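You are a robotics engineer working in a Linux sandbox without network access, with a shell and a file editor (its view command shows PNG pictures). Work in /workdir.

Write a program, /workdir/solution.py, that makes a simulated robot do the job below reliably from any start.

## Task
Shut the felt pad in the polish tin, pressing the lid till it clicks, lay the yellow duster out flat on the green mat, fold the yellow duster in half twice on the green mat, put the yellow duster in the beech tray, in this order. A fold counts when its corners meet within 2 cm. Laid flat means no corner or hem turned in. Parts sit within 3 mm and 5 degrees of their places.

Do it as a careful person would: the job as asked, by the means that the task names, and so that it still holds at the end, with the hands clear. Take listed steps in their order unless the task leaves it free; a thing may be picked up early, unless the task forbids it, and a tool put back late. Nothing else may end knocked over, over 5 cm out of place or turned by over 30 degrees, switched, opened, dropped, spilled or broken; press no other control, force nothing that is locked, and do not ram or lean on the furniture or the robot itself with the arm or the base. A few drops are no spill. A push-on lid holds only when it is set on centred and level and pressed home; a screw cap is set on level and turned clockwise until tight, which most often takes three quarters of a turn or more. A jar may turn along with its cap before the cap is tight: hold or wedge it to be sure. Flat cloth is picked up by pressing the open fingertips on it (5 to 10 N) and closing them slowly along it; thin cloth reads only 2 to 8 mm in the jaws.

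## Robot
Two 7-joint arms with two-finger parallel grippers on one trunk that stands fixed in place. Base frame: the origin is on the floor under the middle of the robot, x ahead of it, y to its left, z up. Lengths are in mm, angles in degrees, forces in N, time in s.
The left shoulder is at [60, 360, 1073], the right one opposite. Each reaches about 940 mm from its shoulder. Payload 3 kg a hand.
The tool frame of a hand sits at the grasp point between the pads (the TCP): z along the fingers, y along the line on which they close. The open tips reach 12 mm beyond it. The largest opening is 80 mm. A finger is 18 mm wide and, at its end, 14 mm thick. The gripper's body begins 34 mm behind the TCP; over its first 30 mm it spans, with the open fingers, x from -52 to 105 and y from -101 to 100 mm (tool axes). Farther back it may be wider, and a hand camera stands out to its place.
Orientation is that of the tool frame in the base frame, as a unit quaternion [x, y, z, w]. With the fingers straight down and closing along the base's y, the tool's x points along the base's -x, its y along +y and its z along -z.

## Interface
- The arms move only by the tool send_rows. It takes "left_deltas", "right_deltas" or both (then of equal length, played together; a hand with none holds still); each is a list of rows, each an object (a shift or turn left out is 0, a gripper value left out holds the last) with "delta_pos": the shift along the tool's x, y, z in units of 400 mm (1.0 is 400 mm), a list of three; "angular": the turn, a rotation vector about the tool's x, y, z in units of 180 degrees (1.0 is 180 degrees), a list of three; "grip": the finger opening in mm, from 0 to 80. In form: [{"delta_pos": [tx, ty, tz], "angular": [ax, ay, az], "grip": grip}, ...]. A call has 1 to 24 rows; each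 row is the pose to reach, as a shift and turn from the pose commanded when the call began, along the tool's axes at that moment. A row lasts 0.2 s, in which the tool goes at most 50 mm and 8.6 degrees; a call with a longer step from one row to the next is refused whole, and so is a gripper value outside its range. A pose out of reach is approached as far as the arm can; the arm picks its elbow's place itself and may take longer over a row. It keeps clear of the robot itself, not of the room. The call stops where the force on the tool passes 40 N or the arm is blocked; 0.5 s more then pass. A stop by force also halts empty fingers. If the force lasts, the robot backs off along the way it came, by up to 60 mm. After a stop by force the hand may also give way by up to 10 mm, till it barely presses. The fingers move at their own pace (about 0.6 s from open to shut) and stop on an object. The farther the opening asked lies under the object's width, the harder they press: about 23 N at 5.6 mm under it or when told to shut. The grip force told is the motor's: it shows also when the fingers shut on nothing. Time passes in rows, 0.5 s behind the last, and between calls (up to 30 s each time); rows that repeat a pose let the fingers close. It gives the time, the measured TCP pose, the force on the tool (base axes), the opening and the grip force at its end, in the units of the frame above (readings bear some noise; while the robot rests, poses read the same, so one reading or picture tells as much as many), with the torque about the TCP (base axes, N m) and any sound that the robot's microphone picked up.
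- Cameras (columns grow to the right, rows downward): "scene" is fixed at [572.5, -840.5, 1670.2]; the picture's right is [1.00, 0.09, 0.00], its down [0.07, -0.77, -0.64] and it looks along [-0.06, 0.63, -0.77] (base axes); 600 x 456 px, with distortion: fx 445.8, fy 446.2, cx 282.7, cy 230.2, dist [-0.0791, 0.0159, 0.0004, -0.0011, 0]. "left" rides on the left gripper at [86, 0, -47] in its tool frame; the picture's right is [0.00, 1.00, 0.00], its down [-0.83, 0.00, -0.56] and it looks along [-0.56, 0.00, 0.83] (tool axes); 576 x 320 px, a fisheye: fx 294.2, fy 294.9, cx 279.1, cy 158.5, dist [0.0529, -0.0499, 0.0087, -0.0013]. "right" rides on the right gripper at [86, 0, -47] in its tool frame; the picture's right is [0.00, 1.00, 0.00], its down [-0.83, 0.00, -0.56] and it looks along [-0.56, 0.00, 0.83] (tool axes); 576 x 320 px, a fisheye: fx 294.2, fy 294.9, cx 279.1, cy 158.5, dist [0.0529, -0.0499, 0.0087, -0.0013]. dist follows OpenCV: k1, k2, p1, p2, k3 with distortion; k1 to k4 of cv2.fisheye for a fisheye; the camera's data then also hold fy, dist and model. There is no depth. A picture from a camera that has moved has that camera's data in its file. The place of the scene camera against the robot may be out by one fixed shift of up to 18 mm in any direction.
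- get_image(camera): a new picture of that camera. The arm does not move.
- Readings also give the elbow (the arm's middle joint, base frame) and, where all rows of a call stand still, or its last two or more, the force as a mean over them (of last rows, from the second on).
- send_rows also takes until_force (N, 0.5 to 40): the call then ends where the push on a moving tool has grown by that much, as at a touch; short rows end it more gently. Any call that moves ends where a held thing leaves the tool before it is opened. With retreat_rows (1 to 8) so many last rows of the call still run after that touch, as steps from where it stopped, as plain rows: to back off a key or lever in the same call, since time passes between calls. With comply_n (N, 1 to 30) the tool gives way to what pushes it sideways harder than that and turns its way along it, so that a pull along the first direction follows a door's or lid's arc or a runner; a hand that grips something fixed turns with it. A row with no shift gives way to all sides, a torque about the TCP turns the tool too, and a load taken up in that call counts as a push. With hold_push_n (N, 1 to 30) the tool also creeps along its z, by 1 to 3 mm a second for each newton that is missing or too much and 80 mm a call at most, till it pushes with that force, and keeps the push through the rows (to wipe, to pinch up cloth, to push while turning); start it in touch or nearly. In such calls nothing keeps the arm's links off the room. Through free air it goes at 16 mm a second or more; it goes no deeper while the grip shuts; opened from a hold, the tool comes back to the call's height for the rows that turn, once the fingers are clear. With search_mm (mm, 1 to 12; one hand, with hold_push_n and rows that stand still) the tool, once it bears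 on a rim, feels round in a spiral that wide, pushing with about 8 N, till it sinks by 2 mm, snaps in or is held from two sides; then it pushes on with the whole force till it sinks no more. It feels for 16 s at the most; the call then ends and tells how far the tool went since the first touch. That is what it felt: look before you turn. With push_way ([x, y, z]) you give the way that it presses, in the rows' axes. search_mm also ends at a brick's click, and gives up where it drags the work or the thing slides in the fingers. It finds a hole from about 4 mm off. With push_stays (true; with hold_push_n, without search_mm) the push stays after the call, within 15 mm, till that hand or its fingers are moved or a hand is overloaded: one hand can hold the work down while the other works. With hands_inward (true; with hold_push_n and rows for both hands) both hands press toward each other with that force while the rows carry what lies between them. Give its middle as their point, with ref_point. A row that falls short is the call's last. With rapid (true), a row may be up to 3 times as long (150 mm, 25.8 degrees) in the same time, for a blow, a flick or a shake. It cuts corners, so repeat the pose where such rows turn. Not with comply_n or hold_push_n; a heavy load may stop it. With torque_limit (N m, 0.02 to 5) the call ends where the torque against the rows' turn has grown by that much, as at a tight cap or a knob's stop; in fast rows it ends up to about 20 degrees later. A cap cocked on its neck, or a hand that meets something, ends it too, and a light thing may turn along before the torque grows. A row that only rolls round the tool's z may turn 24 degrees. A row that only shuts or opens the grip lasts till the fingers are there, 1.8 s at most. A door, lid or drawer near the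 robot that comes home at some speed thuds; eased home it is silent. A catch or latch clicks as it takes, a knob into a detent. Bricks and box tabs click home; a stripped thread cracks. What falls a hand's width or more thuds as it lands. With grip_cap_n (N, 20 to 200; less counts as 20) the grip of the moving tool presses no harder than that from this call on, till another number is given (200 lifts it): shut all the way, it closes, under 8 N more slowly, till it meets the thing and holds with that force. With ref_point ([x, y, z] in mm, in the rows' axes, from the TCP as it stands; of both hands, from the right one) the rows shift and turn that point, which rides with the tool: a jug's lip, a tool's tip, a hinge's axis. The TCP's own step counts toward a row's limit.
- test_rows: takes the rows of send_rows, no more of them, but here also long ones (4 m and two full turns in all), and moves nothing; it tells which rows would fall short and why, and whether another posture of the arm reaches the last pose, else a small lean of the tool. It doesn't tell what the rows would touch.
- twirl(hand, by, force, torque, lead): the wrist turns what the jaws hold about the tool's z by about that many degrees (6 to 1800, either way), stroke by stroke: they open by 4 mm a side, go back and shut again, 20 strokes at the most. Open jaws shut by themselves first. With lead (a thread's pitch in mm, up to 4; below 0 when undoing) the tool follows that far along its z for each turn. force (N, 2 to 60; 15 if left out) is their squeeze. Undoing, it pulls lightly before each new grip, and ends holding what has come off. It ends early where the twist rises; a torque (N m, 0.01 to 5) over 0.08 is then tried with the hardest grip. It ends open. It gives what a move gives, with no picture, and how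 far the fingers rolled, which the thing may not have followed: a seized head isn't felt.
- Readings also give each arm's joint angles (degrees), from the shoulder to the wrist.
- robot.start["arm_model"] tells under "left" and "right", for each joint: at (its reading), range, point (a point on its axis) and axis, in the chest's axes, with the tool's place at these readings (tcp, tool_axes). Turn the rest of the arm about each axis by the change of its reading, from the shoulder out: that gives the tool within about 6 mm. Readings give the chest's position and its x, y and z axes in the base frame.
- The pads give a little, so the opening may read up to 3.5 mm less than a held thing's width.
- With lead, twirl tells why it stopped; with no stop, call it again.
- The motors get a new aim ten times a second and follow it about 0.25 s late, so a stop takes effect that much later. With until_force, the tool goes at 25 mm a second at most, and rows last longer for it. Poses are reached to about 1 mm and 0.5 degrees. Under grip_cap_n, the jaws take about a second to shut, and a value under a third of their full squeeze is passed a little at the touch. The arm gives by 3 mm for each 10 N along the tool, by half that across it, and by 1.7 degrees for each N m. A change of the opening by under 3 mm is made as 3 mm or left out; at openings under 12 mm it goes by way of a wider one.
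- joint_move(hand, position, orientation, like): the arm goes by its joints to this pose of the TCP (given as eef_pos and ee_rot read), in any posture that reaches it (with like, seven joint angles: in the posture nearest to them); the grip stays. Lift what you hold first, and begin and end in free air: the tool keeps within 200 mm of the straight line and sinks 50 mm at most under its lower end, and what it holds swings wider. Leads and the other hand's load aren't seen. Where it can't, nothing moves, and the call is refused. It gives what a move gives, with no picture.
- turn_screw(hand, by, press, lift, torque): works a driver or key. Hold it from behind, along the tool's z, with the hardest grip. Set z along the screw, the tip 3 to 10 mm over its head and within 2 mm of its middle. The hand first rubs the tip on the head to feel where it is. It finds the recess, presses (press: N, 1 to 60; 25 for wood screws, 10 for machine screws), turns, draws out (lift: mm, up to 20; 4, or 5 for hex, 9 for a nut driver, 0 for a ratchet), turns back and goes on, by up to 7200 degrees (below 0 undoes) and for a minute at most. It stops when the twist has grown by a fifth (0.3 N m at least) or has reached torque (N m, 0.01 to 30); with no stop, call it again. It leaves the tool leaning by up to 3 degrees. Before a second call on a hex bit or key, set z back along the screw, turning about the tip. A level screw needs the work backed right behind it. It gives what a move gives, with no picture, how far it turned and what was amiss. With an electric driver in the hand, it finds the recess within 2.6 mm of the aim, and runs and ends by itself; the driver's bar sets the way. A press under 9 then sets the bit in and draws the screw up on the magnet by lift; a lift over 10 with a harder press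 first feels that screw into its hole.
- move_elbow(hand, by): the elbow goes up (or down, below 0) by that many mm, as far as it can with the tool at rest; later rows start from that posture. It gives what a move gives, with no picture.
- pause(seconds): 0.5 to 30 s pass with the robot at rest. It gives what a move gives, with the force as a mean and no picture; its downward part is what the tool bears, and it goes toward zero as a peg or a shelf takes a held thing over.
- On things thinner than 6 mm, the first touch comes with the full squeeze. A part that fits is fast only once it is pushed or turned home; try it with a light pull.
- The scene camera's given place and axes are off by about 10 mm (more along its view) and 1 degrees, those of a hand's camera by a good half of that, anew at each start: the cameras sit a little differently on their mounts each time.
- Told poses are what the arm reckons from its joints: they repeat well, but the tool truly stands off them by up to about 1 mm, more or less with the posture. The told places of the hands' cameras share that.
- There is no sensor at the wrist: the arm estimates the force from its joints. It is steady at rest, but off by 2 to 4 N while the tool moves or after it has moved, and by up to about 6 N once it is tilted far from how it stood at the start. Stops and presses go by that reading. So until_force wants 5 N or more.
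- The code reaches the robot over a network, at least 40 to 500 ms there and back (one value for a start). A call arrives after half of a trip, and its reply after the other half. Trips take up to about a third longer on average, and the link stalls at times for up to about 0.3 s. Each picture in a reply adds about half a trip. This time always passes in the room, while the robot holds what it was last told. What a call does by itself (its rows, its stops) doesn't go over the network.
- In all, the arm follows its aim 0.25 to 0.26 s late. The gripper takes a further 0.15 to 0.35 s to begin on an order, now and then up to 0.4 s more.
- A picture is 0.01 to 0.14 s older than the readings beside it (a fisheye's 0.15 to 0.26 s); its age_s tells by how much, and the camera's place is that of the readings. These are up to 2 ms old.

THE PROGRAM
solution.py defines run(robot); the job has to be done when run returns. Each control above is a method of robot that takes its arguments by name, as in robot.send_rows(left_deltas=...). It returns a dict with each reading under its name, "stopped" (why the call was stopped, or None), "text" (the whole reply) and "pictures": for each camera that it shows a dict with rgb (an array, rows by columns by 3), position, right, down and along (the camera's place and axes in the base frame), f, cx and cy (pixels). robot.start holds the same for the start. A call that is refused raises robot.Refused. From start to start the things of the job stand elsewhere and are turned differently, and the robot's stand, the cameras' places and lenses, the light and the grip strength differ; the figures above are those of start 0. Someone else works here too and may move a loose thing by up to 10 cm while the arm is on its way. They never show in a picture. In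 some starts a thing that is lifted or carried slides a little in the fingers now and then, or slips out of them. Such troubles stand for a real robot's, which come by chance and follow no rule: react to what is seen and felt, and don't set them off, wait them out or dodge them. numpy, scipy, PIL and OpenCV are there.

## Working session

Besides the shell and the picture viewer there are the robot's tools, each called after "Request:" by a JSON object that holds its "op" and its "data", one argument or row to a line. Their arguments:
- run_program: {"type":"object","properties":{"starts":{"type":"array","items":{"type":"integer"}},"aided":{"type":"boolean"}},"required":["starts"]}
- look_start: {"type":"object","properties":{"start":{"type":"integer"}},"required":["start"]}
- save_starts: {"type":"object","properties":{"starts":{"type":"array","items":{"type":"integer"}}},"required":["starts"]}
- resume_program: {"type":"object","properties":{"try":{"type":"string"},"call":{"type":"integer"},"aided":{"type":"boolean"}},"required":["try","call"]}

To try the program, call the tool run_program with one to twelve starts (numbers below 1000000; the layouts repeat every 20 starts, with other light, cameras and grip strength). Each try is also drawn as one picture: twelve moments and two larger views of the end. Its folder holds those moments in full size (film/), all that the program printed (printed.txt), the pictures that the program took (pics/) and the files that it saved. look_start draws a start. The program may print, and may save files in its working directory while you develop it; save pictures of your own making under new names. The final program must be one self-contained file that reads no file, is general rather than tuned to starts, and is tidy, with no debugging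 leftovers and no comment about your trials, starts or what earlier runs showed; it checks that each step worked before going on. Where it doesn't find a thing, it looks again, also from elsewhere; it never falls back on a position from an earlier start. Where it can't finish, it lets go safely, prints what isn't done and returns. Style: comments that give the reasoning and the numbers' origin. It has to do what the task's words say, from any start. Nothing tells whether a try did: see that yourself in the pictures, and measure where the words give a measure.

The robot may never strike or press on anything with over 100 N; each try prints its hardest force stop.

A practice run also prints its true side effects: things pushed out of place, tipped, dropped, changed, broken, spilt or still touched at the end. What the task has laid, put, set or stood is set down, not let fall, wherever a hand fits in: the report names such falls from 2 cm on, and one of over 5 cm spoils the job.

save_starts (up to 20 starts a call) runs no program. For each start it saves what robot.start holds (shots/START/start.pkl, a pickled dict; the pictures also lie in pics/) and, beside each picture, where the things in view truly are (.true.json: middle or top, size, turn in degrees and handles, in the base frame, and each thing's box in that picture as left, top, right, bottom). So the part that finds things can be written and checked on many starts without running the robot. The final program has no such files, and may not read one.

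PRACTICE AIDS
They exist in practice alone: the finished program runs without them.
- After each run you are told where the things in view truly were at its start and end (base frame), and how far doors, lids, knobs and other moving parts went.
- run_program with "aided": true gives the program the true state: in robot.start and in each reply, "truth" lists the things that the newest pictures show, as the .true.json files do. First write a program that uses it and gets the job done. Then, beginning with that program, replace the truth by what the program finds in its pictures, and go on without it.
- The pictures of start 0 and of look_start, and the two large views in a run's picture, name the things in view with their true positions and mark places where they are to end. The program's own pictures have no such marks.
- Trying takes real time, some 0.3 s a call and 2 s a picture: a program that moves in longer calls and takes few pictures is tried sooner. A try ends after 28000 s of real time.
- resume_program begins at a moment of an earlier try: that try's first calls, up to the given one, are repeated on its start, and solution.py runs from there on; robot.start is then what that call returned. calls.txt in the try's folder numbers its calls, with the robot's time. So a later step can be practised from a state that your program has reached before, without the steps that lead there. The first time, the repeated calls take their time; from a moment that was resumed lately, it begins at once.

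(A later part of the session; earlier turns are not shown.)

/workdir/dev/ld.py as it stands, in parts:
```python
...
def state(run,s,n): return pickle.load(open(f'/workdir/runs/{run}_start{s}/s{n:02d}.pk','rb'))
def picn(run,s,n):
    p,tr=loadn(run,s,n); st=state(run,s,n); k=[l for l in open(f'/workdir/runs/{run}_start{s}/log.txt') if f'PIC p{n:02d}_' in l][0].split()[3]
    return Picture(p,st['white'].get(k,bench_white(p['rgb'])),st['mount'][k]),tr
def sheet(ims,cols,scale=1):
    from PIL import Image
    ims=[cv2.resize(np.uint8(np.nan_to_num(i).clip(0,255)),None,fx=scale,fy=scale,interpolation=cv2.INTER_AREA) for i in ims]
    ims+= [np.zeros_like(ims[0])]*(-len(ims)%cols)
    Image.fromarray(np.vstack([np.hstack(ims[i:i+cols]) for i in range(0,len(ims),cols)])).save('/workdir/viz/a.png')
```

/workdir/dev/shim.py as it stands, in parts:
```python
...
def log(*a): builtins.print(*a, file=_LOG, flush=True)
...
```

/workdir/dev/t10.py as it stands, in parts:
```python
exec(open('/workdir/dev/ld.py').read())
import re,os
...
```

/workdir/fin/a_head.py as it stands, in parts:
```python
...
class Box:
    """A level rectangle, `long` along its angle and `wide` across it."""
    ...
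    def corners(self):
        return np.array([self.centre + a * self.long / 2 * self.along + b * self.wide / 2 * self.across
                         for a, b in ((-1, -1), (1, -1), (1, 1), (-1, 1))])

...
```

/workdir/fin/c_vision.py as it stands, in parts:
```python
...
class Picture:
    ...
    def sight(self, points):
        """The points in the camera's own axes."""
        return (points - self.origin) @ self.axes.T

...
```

Request:
{"op": "run_program", "data": {
  "starts": [3,4,15,17,105,106,107,108,111,112,114,119],
  "aided": true
}}

```text
start 3: the program ran to its end; ended at 518 s after 327 calls; force stops 0; side effects: none; picture: runs/039_start3/film.png
truly, at the start (base frame, mm): polish tin middle [797.0, -227.0, 760.0], turned -96.0 degrees; felt pad middle [684.0, -434.0, 749.0], turned 109.0 degrees; red tin lid middle [732.0, -544.0, 748.0], turned -136.0 degrees; yellow duster middle [570.0, 139.0, 765.0], its own corners [[476.0, 42.0, 761.0], [407.0, 86.0, 761.0], [665.0, 239.0, 774.0], [735.0, 188.0, 761.0]], 38% lying open; green mat top [538.0, -100.0, 740.0], turned -90.0 degrees; beech tray top [509.0, -421.0, 746.0], turned -93.0 degrees; beech tray middle [509.0, -421.0, 753.0], turned -93.0 degrees; polished walnut board middle [570.0, 139.0, 750.0], turned -69.0 degrees; oak end rail middle [418.0, 360.0, 750.0], turned -91.0 degrees
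truly, at the end (base frame, mm): polish tin middle [800.0, -225.0, 760.0], turned -98.0 degrees; red tin lid middle [800.0, -225.0, 778.0], turned -143.0 degrees; yellow duster middle [505.0, -447.0, 752.0], its own corners [[576.0, -517.0, 752.0], [575.0, -523.0, 750.0], [575.0, -525.0, 749.0], [574.0, -519.0, 747.0]], 26% lying open; green mat top [538.0, -100.0, 740.0], turned -90.0 degrees; beech tray top [509.0, -421.0, 746.0], turned -93.0 degrees; raised ash panel middle [563.0, 385.0, 808.0], turned -90.0 degrees; raised ash panel middle [633.0, 385.0, 808.0], turned -90.0 degrees; oak end rail middle [418.0, 360.0, 750.0], turned -91.0 degrees; oak double grooved rail middle [418.0, 430.0, 750.0], turned -88.0 degrees; polished walnut board middle [568.0, 166.0, 750.0], turned -76.0 degrees; oak end rail middle [418.0, 500.0, 750.0], turned -85.0 degrees; beech tray middle [509.0, -421.0, 753.0], turned -93.0 degrees
Done.

start 4: the program ran to its end; ended at 77 s after 56 calls; force stops 0; side effects: none; picture: runs/039_start4/film.png
truly, at the start (base frame, mm): polish tin middle [816.0, -485.0, 760.0], turned -64.0 degrees; felt pad middle [892.0, -272.0, 749.0], turned 143.0 degrees; red tin lid middle [689.0, -585.0, 748.0], turned 69.0 degrees; yellow duster middle [569.0, 218.0, 755.0], its own corners [[449.0, 163.0, 741.0], [399.0, 227.0, 741.0], [692.0, 274.0, 743.0], [737.0, 204.0, 753.0]], 38% lying open; green mat top [588.0, -100.0, 740.0], turned -90.0 degrees; beech tray top [566.0, -324.0, 746.0], turned -69.0 degrees; polished walnut board middle [705.0, 117.0, 750.0], turned -109.0 degrees; raised ash panel middle [613.0, 385.0, 808.0], turned -90.0 degrees
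truly, at the end (base frame, mm): polish tin middle [816.0, -485.0, 760.0], turned -64.0 degrees; felt pad middle [947.0, -212.0, 749.0], turned 140.0 degrees; red tin lid middle [689.0, -585.0, 748.0], turned 69.0 degrees; yellow duster middle [569.0, 218.0, 755.0], its own corners [[449.0, 163.0, 741.0], [399.0, 227.0, 741.0], [692.0, 274.0, 743.0], [737.0, 204.0, 753.0]], 38% lying open; green mat top [588.0, -100.0, 740.0], turned -90.0 degrees; beech tray top [566.0, -324.0, 746.0], turned -69.0 degrees; raised ash panel middle [613.0, 385.0, 808.0], turned -90.0 degrees; oak end rail middle [468.0, 360.0, 750.0], turned -91.0 degrees; oak double grooved rail middle [468.0, 430.0, 750.0], turned -88.0 degrees; raised ash panel middle [683.0, 385.0, 808.0], turned -90.0 degrees; beech tray middle [566.0, -324.0, 753.0], turned -69.0 degrees; oak end rail middle [468.0, 500.0, 750.0], turned -85.0 degrees; polished walnut board middle [705.0, 117.0, 750.0], turned -109.0 degrees
Trying again: the pad is out of reach.
Stopped: the pad is out of reach. Not done: put the pad in the tin, shut the tin, clear the mat, lay the duster flat, fold it once, fold it again, put it in the tray, put back what was moved aside.

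start 15: the program ran to its end; ended at 810 s after 467 calls; force stops 0; side effects: none; picture: runs/039_start15/film.png
truly, at the start (base frame, mm): polish tin middle [742.0, -420.0, 760.0], turned 54.0 degrees; felt pad middle [679.0, -532.0, 749.0], turned -67.0 degrees; red tin lid middle [745.0, -298.0, 748.0], turned -9.0 degrees; yellow duster middle [474.0, 195.0, 761.0], its own corners [[357.0, 127.0, 761.0], [303.0, 185.0, 761.0], [592.0, 265.0, 748.0], [645.0, 203.0, 760.0]], 37% lying open; green mat top [488.0, -100.0, 740.0], turned -90.0 degrees; beech tray top [456.0, -313.0, 746.0], turned -101.0 degrees; polished walnut board middle [459.0, 125.0, 750.0], turned -84.0 degrees; raised ash panel middle [583.0, 385.0, 808.0], turned -90.0 degrees; raised ash panel middle [513.0, 385.0, 808.0], turned -90.0 degrees; beech tray middle [456.0, -313.0, 753.0], turned -101.0 degrees; oak end rail middle [368.0, 360.0, 750.0], turned -91.0 degrees
truly, at the end (base frame, mm): polish tin middle [744.0, -421.0, 760.0], turned 56.0 degrees; red tin lid middle [744.0, -421.0, 778.0], turned -7.0 degrees; yellow duster middle [299.0, -55.0, 744.0], its own corners [[232.0, -134.0, 732.0], [230.0, -128.0, 730.0], [231.0, -125.0, 723.0], [259.0, -68.0, 742.0]], 25% lying open; green mat top [488.0, -100.0, 740.0], turned -90.0 degrees; beech tray top [456.0, -313.0, 746.0], turned -102.0 degrees; polished walnut board middle [462.0, 141.0, 750.0], turned -87.0 degrees; raised ash panel middle [513.0, 385.0, 808.0], turned -90.0 degrees; beech tray middle [456.0, -313.0, 753.0], turned -102.0 degrees; raised ash panel middle [583.0, 385.0, 808.0], turned -90.0 degrees; oak end rail middle [368.0, 360.0, 750.0], turned -91.0 degrees; oak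 double grooved rail middle [368.0, 430.0, 750.0], turned -88.0 degrees
Trying again: a move was stopped (stopped in row 4 (right hand): the held thing left the tool; the commanded pose is now the measured one).
Stopped: all layers of the duster could not be hooked. Not done: put it in the tray, put back what was moved aside.

start 17: the program ran to its end; ended at 463 s after 310 calls; force stops 0; side effects: none; picture: runs/039_start17/film.png
truly, at the start (base frame, mm): polish tin middle [813.0, -56.0, 760.0], turned 124.0 degrees; felt pad middle [731.0, -191.0, 749.0], turned -73.0 degrees; red tin lid middle [673.0, -357.0, 748.0], turned 119.0 degrees; yellow duster middle [568.0, 391.0, 764.0], its own corners [[447.0, 329.0, 761.0], [397.0, 391.0, 761.0], [690.0, 456.0, 773.0], [740.0, 386.0, 761.0]], 38% lying open; green mat top [588.0, 100.0, 740.0], turned -90.0 degrees; beech tray top [522.0, -141.0, 746.0], turned -108.0 degrees; polished walnut board middle [573.0, 358.0, 750.0], turned -75.0 degrees; beech tray middle [522.0, -141.0, 753.0], turned -108.0 degrees; raised ash panel middle [613.0, 585.0, 808.0], turned -90.0 degrees; raised ash panel middle [683.0, 585.0, 808.0], turned -90.0 degrees; oak end rail middle [468.0, 560.0, 750.0], turned -91.0 degrees
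truly, at the end (base frame, mm): polish tin middle [815.0, -54.0, 760.0], turned 123.0 degrees; red tin lid middle [815.0, -54.0, 778.0], turned 119.0 degrees; yellow duster middle [513.0, -156.0, 751.0], its own corners [[560.0, -246.0, 752.0], [560.0, -250.0, 751.0], [565.0, -249.0, 749.0], [559.0, -242.0, 747.0]], 27% lying open; green mat top [588.0, 100.0, 740.0], turned -90.0 degrees; beech tray top [520.0, -139.0, 746.0], turned -108.0 degrees; polished walnut board middle [573.0, 367.0, 750.0], turned -77.0 degrees; oak end rail middle [468.0, 560.0, 750.0], turned -91.0 degrees; raised ash panel middle [613.0, 585.0, 808.0], turned -90.0 degrees; beech tray middle [520.0, -139.0, 753.0], turned -108.0 degrees; raised ash panel middle [683.0, 585.0, 808.0], turned -90.0 degrees; oak double grooved rail middle [468.0, 630.0, 750.0], turned -88.0 degrees; oak end rail middle [468.0, 700.0, 750.0], turned -85.0 degrees
Done.

start 105: the program ran to its end; ended at 786 s after 447 calls; force stops 0; side effects: none; picture: runs/039_start105/film.png
truly, at the start (base frame, mm): polish tin middle [670.0, -219.0, 760.0], turned 33.0 degrees; felt pad middle [609.0, -334.0, 749.0], turned -135.0 degrees; red tin lid middle [762.0, -253.0, 748.0], turned 176.0 degrees; yellow duster middle [522.0, 335.0, 763.0], its own corners [[396.0, 284.0, 761.0], [358.0, 348.0, 741.0], [648.0, 390.0, 774.0], [693.0, 316.0, 761.0]], 37% lying open; green mat top [538.0, 50.0, 740.0], turned -90.0 degrees; beech tray top [443.0, -268.0, 746.0], turned -88.0 degrees; beech tray middle [443.0, -268.0, 753.0], turned -88.0 degrees; polished walnut board middle [587.0, 302.0, 750.0], turned -75.0 degrees; raised ash panel middle [563.0, 535.0, 808.0], turned -90.0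 degrees; raised ash panel middle [633.0, 535.0, 808.0], turned -90.0 degrees
truly, at the end (base frame, mm): polish tin middle [672.0, -218.0, 760.0], turned 33.0 degrees; red tin lid middle [672.0, -218.0, 778.0], turned 180.0 degrees; yellow duster middle [351.0, -29.0, 744.0], its own corners [[292.0, -108.0, 741.0], [274.0, -97.0, 735.0], [273.0, -90.0, 731.0], [282.0, -104.0, 734.0]], 26% lying open; green mat top [538.0, 50.0, 740.0], turned -90.0 degrees; beech tray top [442.0, -268.0, 746.0], turned -89.0 degrees; polished walnut board middle [587.0, 313.0, 750.0], turned -78.0 degrees; beech tray middle [442.0, -268.0, 753.0], turned -89.0 degrees
Stopped: all layers of the duster could not be hooked. Not done: put it in the tray, put back what was moved aside.

start 106: the program ran to its end; ended at 509 s after 328 calls; force stops 0; side effects: none; picture: runs/039_start106/film.png
truly, at the start (base frame, mm): polish tin middle [787.0, -346.0, 760.0], turned 105.0 degrees; felt pad middle [702.0, -525.0, 749.0], turned -6.0 degrees; red tin lid middle [544.0, -532.0, 748.0], turned 169.0 degrees; yellow duster middle [516.0, 184.0, 765.0], its own corners [[393.0, 129.0, 761.0], [346.0, 195.0, 761.0], [642.0, 242.0, 773.0], [688.0, 169.0, 761.0]], 37% lying open; green mat top [538.0, -100.0, 740.0], turned -90.0 degrees; beech tray top [520.0, -326.0, 746.0], turned -94.0 degrees; beech tray middle [520.0, -326.0, 753.0], turned -94.0 degrees; polished walnut board middle [509.0, 154.0, 750.0], turned -97.0 degrees; raised ash panel middle [563.0, 385.0, 808.0], turned -90.0 degrees; raised ash panel middle [633.0, 385.0, 808.0], turned -90.0 degrees
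truly, at the end (base frame, mm): polish tin middle [793.0, -354.0, 760.0], turned 106.0 degrees; red tin lid middle [793.0, -354.0, 778.0], turned 173.0 degrees; yellow duster middle [515.0, -355.0, 752.0], its own corners [[586.0, -433.0, 749.0], [583.0, -439.0, 748.0], [581.0, -434.0, 747.0], [571.0, -426.0, 747.0]], 26% lying open; green mat top [538.0, -100.0, 740.0], turned -90.0 degrees; beech tray top [521.0, -328.0, 746.0], turned -94.0 degrees; raised ash panel middle [563.0, 385.0, 808.0], turned -90.0 degrees; raised ash panel middle [633.0, 385.0, 808.0], turned -90.0 degrees; oak end rail middle [418.0, 360.0, 750.0], turned -91.0 degrees; oak double grooved rail middle [418.0, 430.0, 750.0], turned -88.0 degrees; polished walnut board middle [509.0, 154.0, 750.0], turned -97.0 degrees; oak end rail middle [418.0, 500.0, 750.0], turned -85.0 degrees; beech tray middle [521.0, -328.0, 753.0], turned -94.0 degrees
Done.

start 107: the program ran to its end; ended at 473 s after 306 calls; force stops 0; side effects: none; picture: runs/039_start107/film.png
truly, at the start (base frame, mm): polish tin middle [642.0, -272.0, 760.0], turned -67.0 degrees; felt pad middle [783.0, -170.0, 749.0], turned 77.0 degrees; red tin lid middle [829.0, -428.0, 748.0], turned -153.0 degrees; yellow duster middle [524.0, 241.0, 765.0], its own corners [[401.0, 184.0, 761.0], [354.0, 247.0, 759.0], [649.0, 301.0, 774.0], [696.0, 228.0, 761.0]], 37% lying open; green mat top [538.0, -50.0, 740.0], turned -90.0 degrees; beech tray top [449.0, -333.0, 746.0], turned -82.0 degrees; polished walnut board middle [555.0, 231.0, 750.0], turned -93.0 degrees; beech tray middle [449.0, -333.0, 753.0], turned -82.0 degrees; raised ash panel middle [633.0, 435.0, 808.0], turned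 -90.0 degrees; raised ash panel middle [563.0, 435.0, 808.0], turned -90.0 degrees; oak end rail middle [418.0, 410.0, 750.0], turned -91.0 degrees
truly, at the end (base frame, mm): polish tin middle [642.0, -269.0, 760.0], turned -66.0 degrees; red tin lid middle [642.0, -269.0, 778.0], turned -147.0 degrees; yellow duster middle [450.0, -347.0, 751.0], its own corners [[534.0, -408.0, 752.0], [535.0, -411.0, 750.0], [534.0, -406.0, 748.0], [529.0, -402.0, 747.0]], 27% lying open; green mat top [538.0, -50.0, 740.0], turned -90.0 degrees; beech tray top [449.0, -334.0, 746.0], turned -82.0 degrees; raised ash panel middle [563.0, 435.0, 808.0], turned -90.0 degrees; raised ash panel middle [633.0, 435.0, 808.0], turned -90.0 degrees; oak end rail middle [418.0, 410.0, 750.0], turned -91.0 degrees; polished walnut board middle [555.0, 231.0, 750.0], turned -93.0 degrees; oak double grooved rail middle [418.0, 480.0, 750.0], turned -88.0 degrees; oak end rail middle [418.0, 550.0, 750.0], turned -85.0 degrees; beech tray middle [449.0, -334.0, 753.0], turned -82.0 degrees
Done.

start 108: the program ran to its end; ended at 903 s after 480 calls; force stops 0; side effects: none; picture: runs/039_start108/film.png
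truly, at the start (base frame, mm): polish tin middle [658.0, -255.0, 760.0], turned 92.0 degrees; felt pad middle [835.0, -171.0, 749.0], turned -136.0 degrees; red tin lid middle [684.0, -372.0, 748.0], turned 119.0 degrees; yellow duster middle [527.0, 341.0, 765.0], its own corners [[409.0, 275.0, 761.0], [357.0, 336.0, 760.0], [647.0, 410.0, 774.0], [700.0, 341.0, 761.0]], 37% lying open; green mat top [538.0, 50.0, 740.0], turned -90.0 degrees; beech tray top [474.0, -224.0, 746.0], turned -101.0 degrees; beech tray middle [474.0, -224.0, 753.0], turned -101.0 degrees; polished walnut board middle [559.0, 340.0, 750.0], turned -97.0 degrees; raised ash panel middle [563.0, 535.0, 808.0], turned -90.0 degrees; raised ash panel middle [633.0, 535.0, 808.0], turned -90.0 degrees; oak end rail middle [418.0, 510.0, 750.0], turned -91.0 degrees; oak double grooved rail middle [418.0, 580.0, 750.0], turned -88.0 degrees
truly, at the end (base frame, mm): polish tin middle [657.0, -258.0, 760.0], turned 90.0 degrees; red tin lid middle [657.0, -258.0, 778.0], turned 115.0 degrees; yellow duster middle [338.0, -22.0, 745.0], its own corners [[284.0, -108.0, 731.0], [279.0, -103.0, 727.0], [282.0, -100.0, 727.0], [285.0, -75.0, 730.0]], 25% lying open; green mat top [538.0, 50.0, 740.0], turned -90.0 degrees; beech tray top [474.0, -225.0, 746.0], turned -101.0 degrees; polished walnut board middle [559.0, 340.0, 750.0], turned -97.0 degrees; beech tray middle [474.0, -225.0, 753.0], turned -101.0 degrees; raised ash panel middle [563.0, 535.0, 808.0], turned -90.0 degrees
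Stopped: all layers of the duster could not be hooked. Not done: put it in the tray, put back what was moved aside.

start 111: the program ran to its end; ended at 706 s after 383 calls; force stops 0; side effects: none; picture: runs/039_start111/film.png
truly, at the start (base frame, mm): polish tin middle [725.0, -276.0, 760.0], turned 112.0 degrees; felt pad middle [642.0, -276.0, 749.0], turned 106.0 degrees; red tin lid middle [712.0, -372.0, 748.0], turned -146.0 degrees; yellow duster middle [521.0, 235.0, 763.0], its own corners [[398.0, 184.0, 753.0], [355.0, 250.0, 741.0], [648.0, 290.0, 773.0], [692.0, 215.0, 761.0]], 37% lying open; green mat top [538.0, -50.0, 740.0], turned -90.0 degrees; beech tray top [448.0, -391.0, 746.0], turned -90.0 degrees; polished walnut board middle [597.0, 223.0, 750.0], turned -93.0 degrees; raised ash panel middle [563.0, 435.0, 808.0], turned -90.0 degrees; raised ash panel middle [633.0, 435.0, 808.0], turned -90.0 degrees; beech tray middle [448.0, -391.0, 753.0], turned -90.0 degrees; oak end rail middle [418.0, 410.0, 750.0], turned -91.0 degrees; oak double grooved rail middle [418.0, 480.0, 750.0], turned -88.0 degrees
truly, at the end (base frame, mm): polish tin middle [727.0, -275.0, 760.0], turned 111.0 degrees; red tin lid middle [727.0, -275.0, 778.0], turned -148.0 degrees; yellow duster middle [350.0, -30.0, 744.0], its own corners [[287.0, -110.0, 743.0], [273.0, -99.0, 742.0], [272.0, -92.0, 732.0], [280.0, -101.0, 731.0]], 26% lying open; green mat top [538.0, -50.0, 740.0], turned -90.0 degrees; beech tray top [448.0, -391.0, 746.0], turned -90.0 degrees; beech tray middle [448.0, -391.0, 753.0], turned -90.0 degrees
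Stopped: all layers of the duster could not be hooked. Not done: put it in the tray, put back what was moved aside.

start 112: the program ran to its end; ended at 771 s after 426 calls; force stops 0; side effects: none; picture: runs/039_start112/film.png
truly, at the start (base frame, mm): polish tin middle [669.0, -341.0, 760.0], turned -66.0 degrees; felt pad middle [711.0, -244.0, 749.0], turned 4.0 degrees; red tin lid middle [874.0, -262.0, 748.0], turned 30.0 degrees; yellow duster middle [575.0, 294.0, 764.0], its own corners [[454.0, 234.0, 761.0], [405.0, 297.0, 760.0], [698.0, 359.0, 764.0], [747.0, 288.0, 761.0]], 38% lying open; green mat top [588.0, 0.0, 740.0], turned -90.0 degrees; beech tray top [491.0, -263.0, 746.0], turned -92.0 degrees; beech tray middle [491.0, -263.0, 753.0], turned -92.0 degrees; polished walnut board middle [594.0, 248.0, 750.0], turned -95.0 degrees; raised ash panel middle [613.0, 485.0, 808.0], turned -90.0 degrees; oak end rail middle [468.0, 460.0, 750.0], turned -91.0 degrees; raised ash panel middle [683.0, 485.0, 808.0], turned -90.0 degrees
truly, at the end (base frame, mm): polish tin middle [671.0, -341.0, 760.0], turned -69.0 degrees; red tin lid middle [671.0, -341.0, 778.0], turned 14.0 degrees; yellow duster middle [390.0, -30.0, 741.0], its own corners [[324.0, -110.0, 733.0], [326.0, -103.0, 717.0], [333.0, -100.0, 715.0], [335.0, -98.0, 716.0]], 25% lying open; green mat top [588.0, 0.0, 740.0], turned -90.0 degrees; beech tray top [490.0, -265.0, 746.0], turned -92.0 degrees; polished walnut board middle [594.0, 248.0, 750.0], turned -95.0 degrees; beech tray middle [490.0, -265.0, 753.0], turned -92.0 degrees; oak end rail middle [468.0, 460.0, 750.0], turned -91.0 degrees; raised ash panel middle [613.0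, 485.0, 808.0], turned -90.0 degrees
Stopped: all layers of the duster could not be hooked. Not done: put it in the tray, put back what was moved aside.

start 114: the program ran to its end; ended at 735 s after 395 calls; force stops 0; side effects: none; picture: runs/039_start114/film.png
truly, at the start (base frame, mm): polish tin middle [737.0, -304.0, 760.0], turned -5.0 degrees; felt pad middle [654.0, -307.0, 749.0], turned 3.0 degrees; red tin lid middle [792.0, -419.0, 748.0], turned -10.0 degrees; yellow duster middle [570.0, 238.0, 758.0], its own corners [[451.0, 179.0, 760.0], [400.0, 233.0, 741.0], [691.0, 305.0, 763.0], [742.0, 235.0, 761.0]], 36% lying open; green mat top [588.0, -50.0, 740.0], turned -90.0 degrees; beech tray top [494.0, -393.0, 746.0], turned -88.0 degrees; polished walnut board middle [652.0, 173.0, 750.0], turned -73.0 degrees; beech tray middle [494.0, -393.0, 753.0], turned -88.0 degrees; raised ash panel middle [613.0, 435.0, 808.0], turned -90.0 degrees; raised ash panel middle [683.0, 435.0, 808.0], turned -90.0 degrees; oak end rail middle [468.0, 410.0, 750.0], turned -91.0 degrees
truly, at the end (base frame, mm): polish tin middle [739.0, -304.0, 760.0], turned -5.0 degrees; red tin lid middle [739.0, -304.0, 778.0], turned -9.0 degrees; yellow duster middle [404.0, -28.0, 748.0], its own corners [[337.0, -102.0, 742.0], [331.0, -95.0, 731.0], [336.0, -65.0, 742.0], [343.0, -68.0, 741.0]], 25% lying open; green mat top [588.0, -50.0, 740.0], turned -90.0 degrees; beech tray top [494.0, -393.0, 746.0], turned -88.0 degrees; beech tray middle [494.0, -393.0, 753.0], turned -88.0 degrees; polished walnut board middle [650.0, 204.0, 750.0], turned -80.0 degrees
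Stopped: all layers of the duster could not be hooked. Not done: put it in the tray, put back what was moved aside.

start 119: the program ran to its end; ended at 582 s after 368 calls; force stops 0; side effects: none; picture: runs/039_start119/film.png
truly, at the start (base frame, mm): polish tin middle [762.0, -146.0, 760.0], turned -77.0 degrees; felt pad middle [617.0, -244.0, 749.0], turned 105.0 degrees; red tin lid middle [609.0, -365.0, 748.0], turned -1.0 degrees; yellow duster middle [522.0, 332.0, 764.0], its own corners [[398.0, 279.0, 761.0], [357.0, 342.0, 741.0], [648.0, 390.0, 773.0], [694.0, 317.0, 761.0]], 36% lying open; green mat top [538.0, 50.0, 740.0], turned -90.0 degrees; beech tray top [443.0, -187.0, 746.0], turned -94.0 degrees; polished walnut board middle [586.0, 320.0, 750.0], turned -105.0 degrees; raised ash panel middle [563.0, 535.0, 808.0], turned -90.0 degrees; raised ash panel middle [633.0, 535.0, 808.0], turned -90.0 degrees; oak end rail middle [418.0, 510.0, 750.0], turned -91.0 degrees; beech tray middle [443.0, -187.0, 753.0], turned -94.0 degrees; oak double grooved rail middle [418.0, 580.0, 750.0], turned -88.0 degrees
truly, at the end (base frame, mm): polish tin middle [766.0, -144.0, 760.0], turned -77.0 degrees; red tin lid middle [766.0, -144.0, 778.0], turned -13.0 degrees; yellow duster middle [438.0, -216.0, 753.0], its own corners [[506.0, -292.0, 749.0], [511.0, -291.0, 748.0], [512.0, -282.0, 748.0], [506.0, -277.0, 747.0]], 26% lying open; green mat top [538.0, 50.0, 740.0], turned -90.0 degrees; beech tray top [443.0, -188.0, 746.0], turned -94.0 degrees; polished walnut board middle [586.0, 322.0, 750.0], turned -105.0 degrees; raised ash panel middle [563.0, 535.0, 808.0], turned -90.0 degrees; oak end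 rail middle [418.0, 510.0, 750.0], turned -91.0 degrees; raised ash panel middle [633.0, 535.0, 808.0], turned -90.0 degrees; beech tray middle [443.0, -188.0, 753.0], turned -94.0 degrees; oak double grooved rail middle [418.0, 580.0, 750.0], turned -88.0 degrees; oak end rail middle [418.0, 650.0, 750.0], turned -85.0 degrees
Trying again: a move was stopped (stopped in row 5 (right hand): the held thing left the tool; the commanded pose is now the measured one).
Trying again: a move was stopped (stopped in row 5 (right hand): the held thing left the tool; the commanded pose is now the measured one).
Done.
```

```bash
cd /workdir; python dev/rep.py 039; grep -n "put_in_tray\|take_hems\|turn_duster" runs/039_start111/log.txt | cut -c1-250 | tail -62 | head -48
```

```text
3    p34flat[280,418,413,0.94] p35flat[298,421,433,1.0] p36flat[304,434,432,1.0] p37flat[302,432,429,1.0] p38h[2,6] p39h[1,6] p40h[2,5] hook[2.5, 2.5] p43Q10 p45Q9 p46Q10 hook[7.0] p48Q8 
      Done.
4     
      Trying again: the pad is out of reach. | Stopped: the pad is out of reach. [put the pad in the tin]
15   p35flat[123,298,312,0.52] p36flat[159,311,356,0.62] p37flat[243,432,336,0.83] p38flat[300,435,427,1.0] p39flat[300,435,427,1.0] p40flat[300,435,427,1.0] p41flat[300,435,427,1.0] p42flat[300,433,422,1.0] p43h[4,5] p44h[3,5] p45h[2,5] hook[2.7, 2.7] p48Q5 p50Q5 p51Q4 hook[7.6] p53Q8 p54Q7 hook[4.2] p56Q93 p57Q96 hook[8.0] p59Q83 p60Q89 hook[8.0] p62Q68 hook[8.0] p64Q70 p65Q71 
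      Trying again: a move was stopped (stopped in row 4 (right hand): the held thing left the tool; the commanded pose is now the measured one). | Stopped: all layers of the duster could not be hooked. [put it in the tray]
17   p33flat[282,410,419,0.94] p34flat[293,417,433,0.98] p35flat[304,436,432,1.0] p36flat[300,431,429,0.99] p37h[5,7] p38h[4,7] p39h[4,7] hook[2.8, 2.8] p42Q10 p44Q11 p45Q11 hook[4.2] p47Q9 
      Done.
105  p33flat[250,388,403,0.87] p34flat[261,390,409,0.88] p35flat[286,433,415,0.98] p36flat[302,429,434,1.0] p37flat[300,427,431,0.99] p38h[3,3] p39h[2,4] p40h[3,3] p41h[3,4] hook[2.6, 2.6] p44Q14 p46Q13 p47Q13 hook[4.2] p49Q11 hook[4.6] p51Q9 p52Q8 hook[8.8] p54Q11 p55Q14 p56Q16 p57Q21 hook[8.8] p59Q30 p60Q26 
      Stopped: all layers of the duster could not be hooked. [put it in the tray]
106  p34flat[263,406,413,0.92] p35flat[263,406,413,0.92] p36flat[282,418,424,0.98] p37flat[282,418,424,0.98] p38flat[300,438,423,1.0] p39flat[300,438,423,1.0] p40flat[297,434,422,0.99] p41h[7,15] p42h[7,14] p43h[6,15] hook[2.6, 2.6] p46Q18 p48Q18 p49Q18 hook[11.5] p51Q16 
      Done.
107  p33flat[245,389,417,0.89] p34flat[289,415,434,0.98] p35flat[306,438,432,1.0] p36flat[306,438,432,1.0] p37h[7,6] p38h[7,6] p39h[7,6] hook[2.8, 2.5] p42Q13 p44Q12 p45Q12 hook[4.5] p47Q10 
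      Done.
108  p35flat[137,364,337,0.68] p36flat[148,362,369,0.75] p37flat[223,427,386,0.88] p38flat[293,413,436,0.96] p39flat[302,431,435,1.0] p40flat[302,431,435,1.0] p41h[6,3] p42h[6,3] p43h[6,2] p44h[6,2] p45h[6,3] hook[2.6, 2.3] p48Q13 p50Q11 p51Q12 hook[4.3] p53Q9 p54Q8 hook[6.6] p56Q8 p57Q9 p58Q9 hook[10.6] p60Q31 hook[5.0] p62Q14 p63Q26 hook[5.3] p65Q29 
      Stopped: all layers of the duster could not be hooked. [put it in the tray]
111  p31flat[242,386,414,0.89] p32flat[270,403,426,0.94] p33flat[304,436,429,1.0] p34flat[304,436,429,1.0] p35h[4,5] p36h[3,6] p37h[3,4] hook[2.7, 2.3] p40Q6 p42Q7 p43Q5 hook[4.3] p45Q7 p46Q7 hook[13.7] p48Q9 hook[6.6] p50Q12 p51Q11 hook[5.1] p53Q18 p54Q20 p55Q22 p56Q23 
      Stopped: all layers of the duster could not be hooked. [put it in the tray]
112  p33flat[283,407,422,0.93] p34flat[299,415,433,0.96] p35flat[305,433,432,1.0] p36flat[305,433,432,1.0] p37h[3,4] p38h[2,4] p39h[3,5] hook[3.0, 2.7] p42Q17 p44Q17 p45Q17 hook[4.6] p47Q14 p48Q15 hook[7.0] p50Q13 p51Q12 hook[4.1] p53Q15 p54Q14 hook[10.3] p56Q14 p57Q14 hook[4.1] p59Q16 
      Stopped: all layers of the duster could not be hooked. [put it in the tray]
114  p31flat[267,404,420,0.92] p32flat[296,419,435,0.98] p33flat[306,437,432,1.0] p34flat[305,434,431,1.0] p35h[3,4] p36h[3,5] p37h[3,5] hook[2.7, 2.5] p40Q6 p42Q6 p43Q5 hook[6.7] p45Q14 p46Q9 hook[6.5] p48Q9 p49Q8 hook[4.8] p51Q24 p52Q37 p53Q35 hook[4.8] p55Q28 p56Q37 
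      Stopped: all layers of the duster could not be hooked. [put it in the tray]
119  p37flat[158,297,303,0.54] p38flat[152,291,333,0.57] p39flat[217,427,354,0.81] p40flat[266,422,408,0.96] p41flat[278,432,411,0.98] p42flat[298,435,420,1.0] p43h[5,8] p44h[5,7] p45h[4,8] hook[4.3, 2.6] p48Q18 p50Q17 p51Q17 hook[12.2] p53Q15 
      Trying again: a move was stopped (stopped in row 5 (right hand): the held thing left the tool; the commanded pose is now the measured one). | Trying again: a move was stopped (stopped in row 5 (right hand): the held thing left the tool; the commanded pose is now the measured one). | Done.
200:#242 PIC p42_turn_duster-see_duster left ([[355, -101, 746], [351, -100, 744], [348, -101, 743], [353, -98, 741]], 0.27, 763.0)
206:#248 t=412.8 take_hems/slide n=2  r [354.5, -29.3, 816.8] F[0, 2, 1] o59.7   
210:#253 PIC p43_take_hems-see_duster left ([[287, -99, 746], [285, -98, 744], [282, -99, 741], [286, -96, 740]], 0.26, 763.0)
214:#257 t=433.7 take_hems/hook n=4  r [372.0, -26.1, 832.4] F[2, -1, 3] o67.9 q[-24, 32, 67, 144, -88, 41, 25]   
215:#258 t=435.9 take_hems/hook n=7  r [295.2, -27.4, 751.2] F[-1, 0, 3] o67.9 q[-9, 42, 56, 146, -104, 47, 45]   
216:#259 t=436.8 take_hems/hook n=1  r [297.9, -26.1, 751.1] F[1, -1, 3] o67.9 q[-9, 43, 56, 145, -105, 46, 45]   
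217:#260 t=438.9 take_hems/hook n=7  r [322.2, -27.4, 750.8] F[-4, -1, 2] o67.9 q[-10, 43, 54, 143, -105, 45, 42]   
218:#261 t=441.7 take_hems/hook n=10  r [335.4, -25.4, 774.2] F[0, 0, 0] o67.9 q[-13, 39, 57, 144, -100, 43, 38]   
219:#262 t=445.2 take_hems/hook n=14 {'grip_cap_n': 40} r [305.1, -27.2, 764.2] F[2, -1, 5] o4.3 q[-11, 40, 57, 146, -102, 45, 43]   
220:#263 t=448.6 take_hems/hook n=13  r [389.3, -26.2, 850.7] F[0, 0, 1] o4.3 q[-30, 35, 71, 141, -72, 41, 7]   
221:#265 PIC p44_take_hems-hook right ([[381, -99, 856], [378, -96, 856], [359, -89, 846], [362, -86, 842]], 0.13, 858.0)
222:#266 t=453.5 take_hems/hook n=13  r [305.4, -26.3, 764.3] F[3, -2, 5] o4.3 q[-10, 39, 57, 146, -101, 44, 42]   
223:#267 t=456.5 take_hems/hook n=11  r [335.0, -27.5, 772.9] F[-1, -1, 0] o68.6 q[-12, 38, 56, 144, -100, 42, 38]   
224:#268 t=458.4 take_hems/hook n=5  r [305.4, -26.0, 774.6] F[1, -2, -1] o68.2 q[-11, 37, 58, 146, -99, 43, 42]   
225:#269 t=460.3 take_hems/hook n=6  r [443.0, -26.9, 881.4] F[0, 0, 1] o68.2 q[-33, 42, 74, 131, -55, 51, -12]   
228:#273 PIC p45_take_hems-see_duster left ([[284, -101, 747], [280, -97, 745], [279, -97, 735], [284, -94, 736]], 0.27, 765.0)
234:#279 t=480.8 take_hems/slide n=2  r [353.5, -30.6, 815.9] F[-1, 0, 1] o60.5   
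238:#284 PIC p46_take_hems-see_duster left ([[286, -108, 748], [283, -105, 746], [281, -105, 738], [286, -101, 738]], 0.26, 766.0)
242:#288 t=498.0 take_hems/hook n=4  r [370.5, -28.8, 832.9] F[-1, 0, 1] o68.2 q[-25, 32, 68, 144, -89, 41, 25]   
243:#289 t=500.2 take_hems/hook n=7  r [297.3, -29.6, 750.2] F[0, -1, 3] o68.2 q[-10, 43, 56, 146, -105, 46, 45]   
244:#290 t=502.4 take_hems/hook n=7  r [322.6, -28.9, 751.4] F[-2, 0, 1] o68.6 q[-10, 43, 55, 144, -104, 45, 41]   
245:#291 t=505.1 take_hems/hook n=10  r [334.6, -29.5, 774.1] F[1, 0, 0] o68.6 q[-14, 39, 57, 144, -100, 43, 38]   
246:#292 t=509.2 take_hems/hook n=14 {'grip_cap_n': 40} r [305.3, -29.3, 763.5] F[2, -1, 2] o13.7 q[-11, 40, 58, 146, -103, 45, 43]   
247:#293 t=512.5 take_hems/hook n=13  r [390.0, -30.1, 851.9] F[0, 1, 0] o13.3 q[-31, 35, 72, 141, -71, 42, 7]   
248:#295 PIC p47_take_hems-hook right ([[394, -110, 865], [391, -106, 867], [361, -96, 848], [364, -95, 847]], 0.14, 874.0)
249:#296 t=517.5 take_hems/hook n=13  r [304.9, -29.1, 762.8] F[1, -1, 4] o13.3 q[-10, 40, 57, 146, -102, 44, 43]   
250:#297 t=520.4 take_hems/hook n=11  r [335.3, -29.9, 774.0] F[-2, -3, 1] o68.2 q[-13, 38, 57, 144, -100, 42, 38]   
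251:#298 t=522.2 take_hems/hook n=5  r [306.3, -29.6, 773.5] F[1, -1, 2] o68.2 q[-11, 37, 58, 147, -100, 43, 42]   
252:#299 t=524.1 take_hems/hook n=6  r [441.0, -29.1, 882.8] F[-1, 0, 1] o68.2 q[-34, 41, 75, 131, -55, 51, -11]   
255:#303 PIC p48_take_hems-see_duster left ([[284, -110, 745], [277, -105, 743], [279, -104, 732], [282, -101, 733]], 0.26, 764.0)
259:#307 t=540.0 take_hems/hook n=4  r [370.5, -30.5, 833.2] F[0, -2, 2] o68.2 q[-25, 32, 68, 145, -88, 41, 25]   
260:#308 t=542.1 take_hems/hook n=7  r [297.6, -29.6, 750.2] F[1, -1, 5] o68.2 q[-9, 43, 56, 146, -105, 47, 45]   
261:#309 t=544.3 take_hems/hook n=7  r [322.4, -30.3, 751.4] F[-1, 0, 2] o68.2 q[-11, 43, 55, 144, -104, 45, 42]   
262:#310 t=547.0 take_hems/hook n=10  r [335.3, -29.6, 774.0] F[-1, -2, 2] o68.2 q[-14, 39, 58, 144, -101, 43, 38]   
263:#311 t=550.5 take_hems/hook n=14 {'grip_cap_n': 40} r [304.3, -30.1, 762.7] F[1, 0, 3] o6.6 q[-11, 40, 58, 146, -103, 45, 43]   
264:#312 t=553.9 take_hems/hook n=13  r [390.5, -29.8, 851.6] F[-1, -1, 0] o6.6 q[-31, 35, 72, 141, -72, 42, 7]   
265:#314 PIC p49_take_hems-hook right ([[377, -109, 864], [366, -101, 865], [357, -92, 840], [359, -90, 840]], 0.12, 873.0)
266:#315 t=558.8 take_hems/hook n=13  r [304.9, -29.1, 763.5] F[2, -1, 4] o6.6 q[-10, 39, 56, 146, -102, 44, 43]   
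267:#316 t=561.8 take_hems/hook n=11  r [335.5, -30.2, 772.7] F[-1, -1, -1] o67.9 q[-13, 38, 57, 144, -100, 43, 38]   
268:#317 t=563.5 take_hems/hook n=5  r [305.6, -29.6, 774.6] F[0, 0, 1] o67.9 q[-11, 37, 58, 147, -99, 44, 41]   
269:#318 t=565.5 take_hems/hook n=6  r [440.9, -29.7, 882.0] F[0, -1, 2] o67.9 q[-34, 42, 75, 132, -55, 51, -12]   
272:#322 PIC p50_take_hems-see_duster left ([[276, -111, 744], [270, -104, 737], [280, -105, 721], [282, -102, 723]], 0.25, 763.0)
277:#327 t=586.6 take_hems/slide n=2  r [355.4, -29.4, 816.4] F[1, 1, 1] o59.7   
281:#332 PIC p51_take_hems-see_duster left ([[283, -108, 744], [275, -101, 743], [279, -102, 729], [282, -99, 731]], 0.26, 763.0)
285:#336 t=607.7 take_hems/hook n=4  r [370.1, -29.7, 832.9] F[1, -2, 2] o67.9 q[-25, 32, 68, 144, -88, 41, 25]   
286:#337 t=610.0 take_hems/hook n=7  r [297.4, -29.2, 750.6] F[0, 0, 2] o67.9 q[-9, 43, 56, 146, -105, 47, 45]   
287:#338 t=612.1 take_hems/hook n=7  r [322.4, -29.9, 751.3] F[-2, -1, 2] o67.9 q[-10, 43, 55, 144, -104, 45, 42]   
288:#339 t=614.9 take_hems/hook n=10  r [335.1, -29.2, 773.9] F[-1, -1, 0] o67.9 q[-13, 39, 58, 144, -100, 43, 38]   
```

```bash
cd /workdir; cat > dev/t13.py <<'E'
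exec(open('/workdir/dev/ld.py').read())
import os
ims=[]
for run,s,n in [('039',111,44),('039',105,48),('039',3,47),('039',15,52),('039',111,38),('039',111,39)]:
    pic,tr=picn(run,s,n); st=state(run,s,n); y=pic.origin[1]
    l=[l for l in open(f'runs/{run}_start{s}/log.txt') if f'PIC p{n:02d}_' in l][0]; hand=l.split()[3]
    y=y+ (86 if hand=='right' else -95)
    im=np.ascontiguousarray(pic.rgb.copy())
    def px(P):
        q=pic.sight(P); off=np.hypot(q[...,0],q[...,1]); a=np.arctan2(off,q[...,2]); sh=pic.shot
        sc=a*(1+sum(k*a**(2*i+2) for i,k in enumerate(sh['dist'])))/off
        return np.int32(np.stack([sh['f']*sc*q[...,0]+sh['cx'],sh['fy']*sc*q[...,1]+sh['cy']],-1))
    b=Box([st['edge']+12,y],0,24,24).corners()+743*Z
    cv2.polylines(im,[px(b)],True,(255,0,0),1); cv2.putText(im,f'{s}:{n}',(5,15),0,.5,(255,0,0),1)
    ims.append(im)
sheet(ims,2)
E
python dev/t13.py
```

```text
(no output)
```

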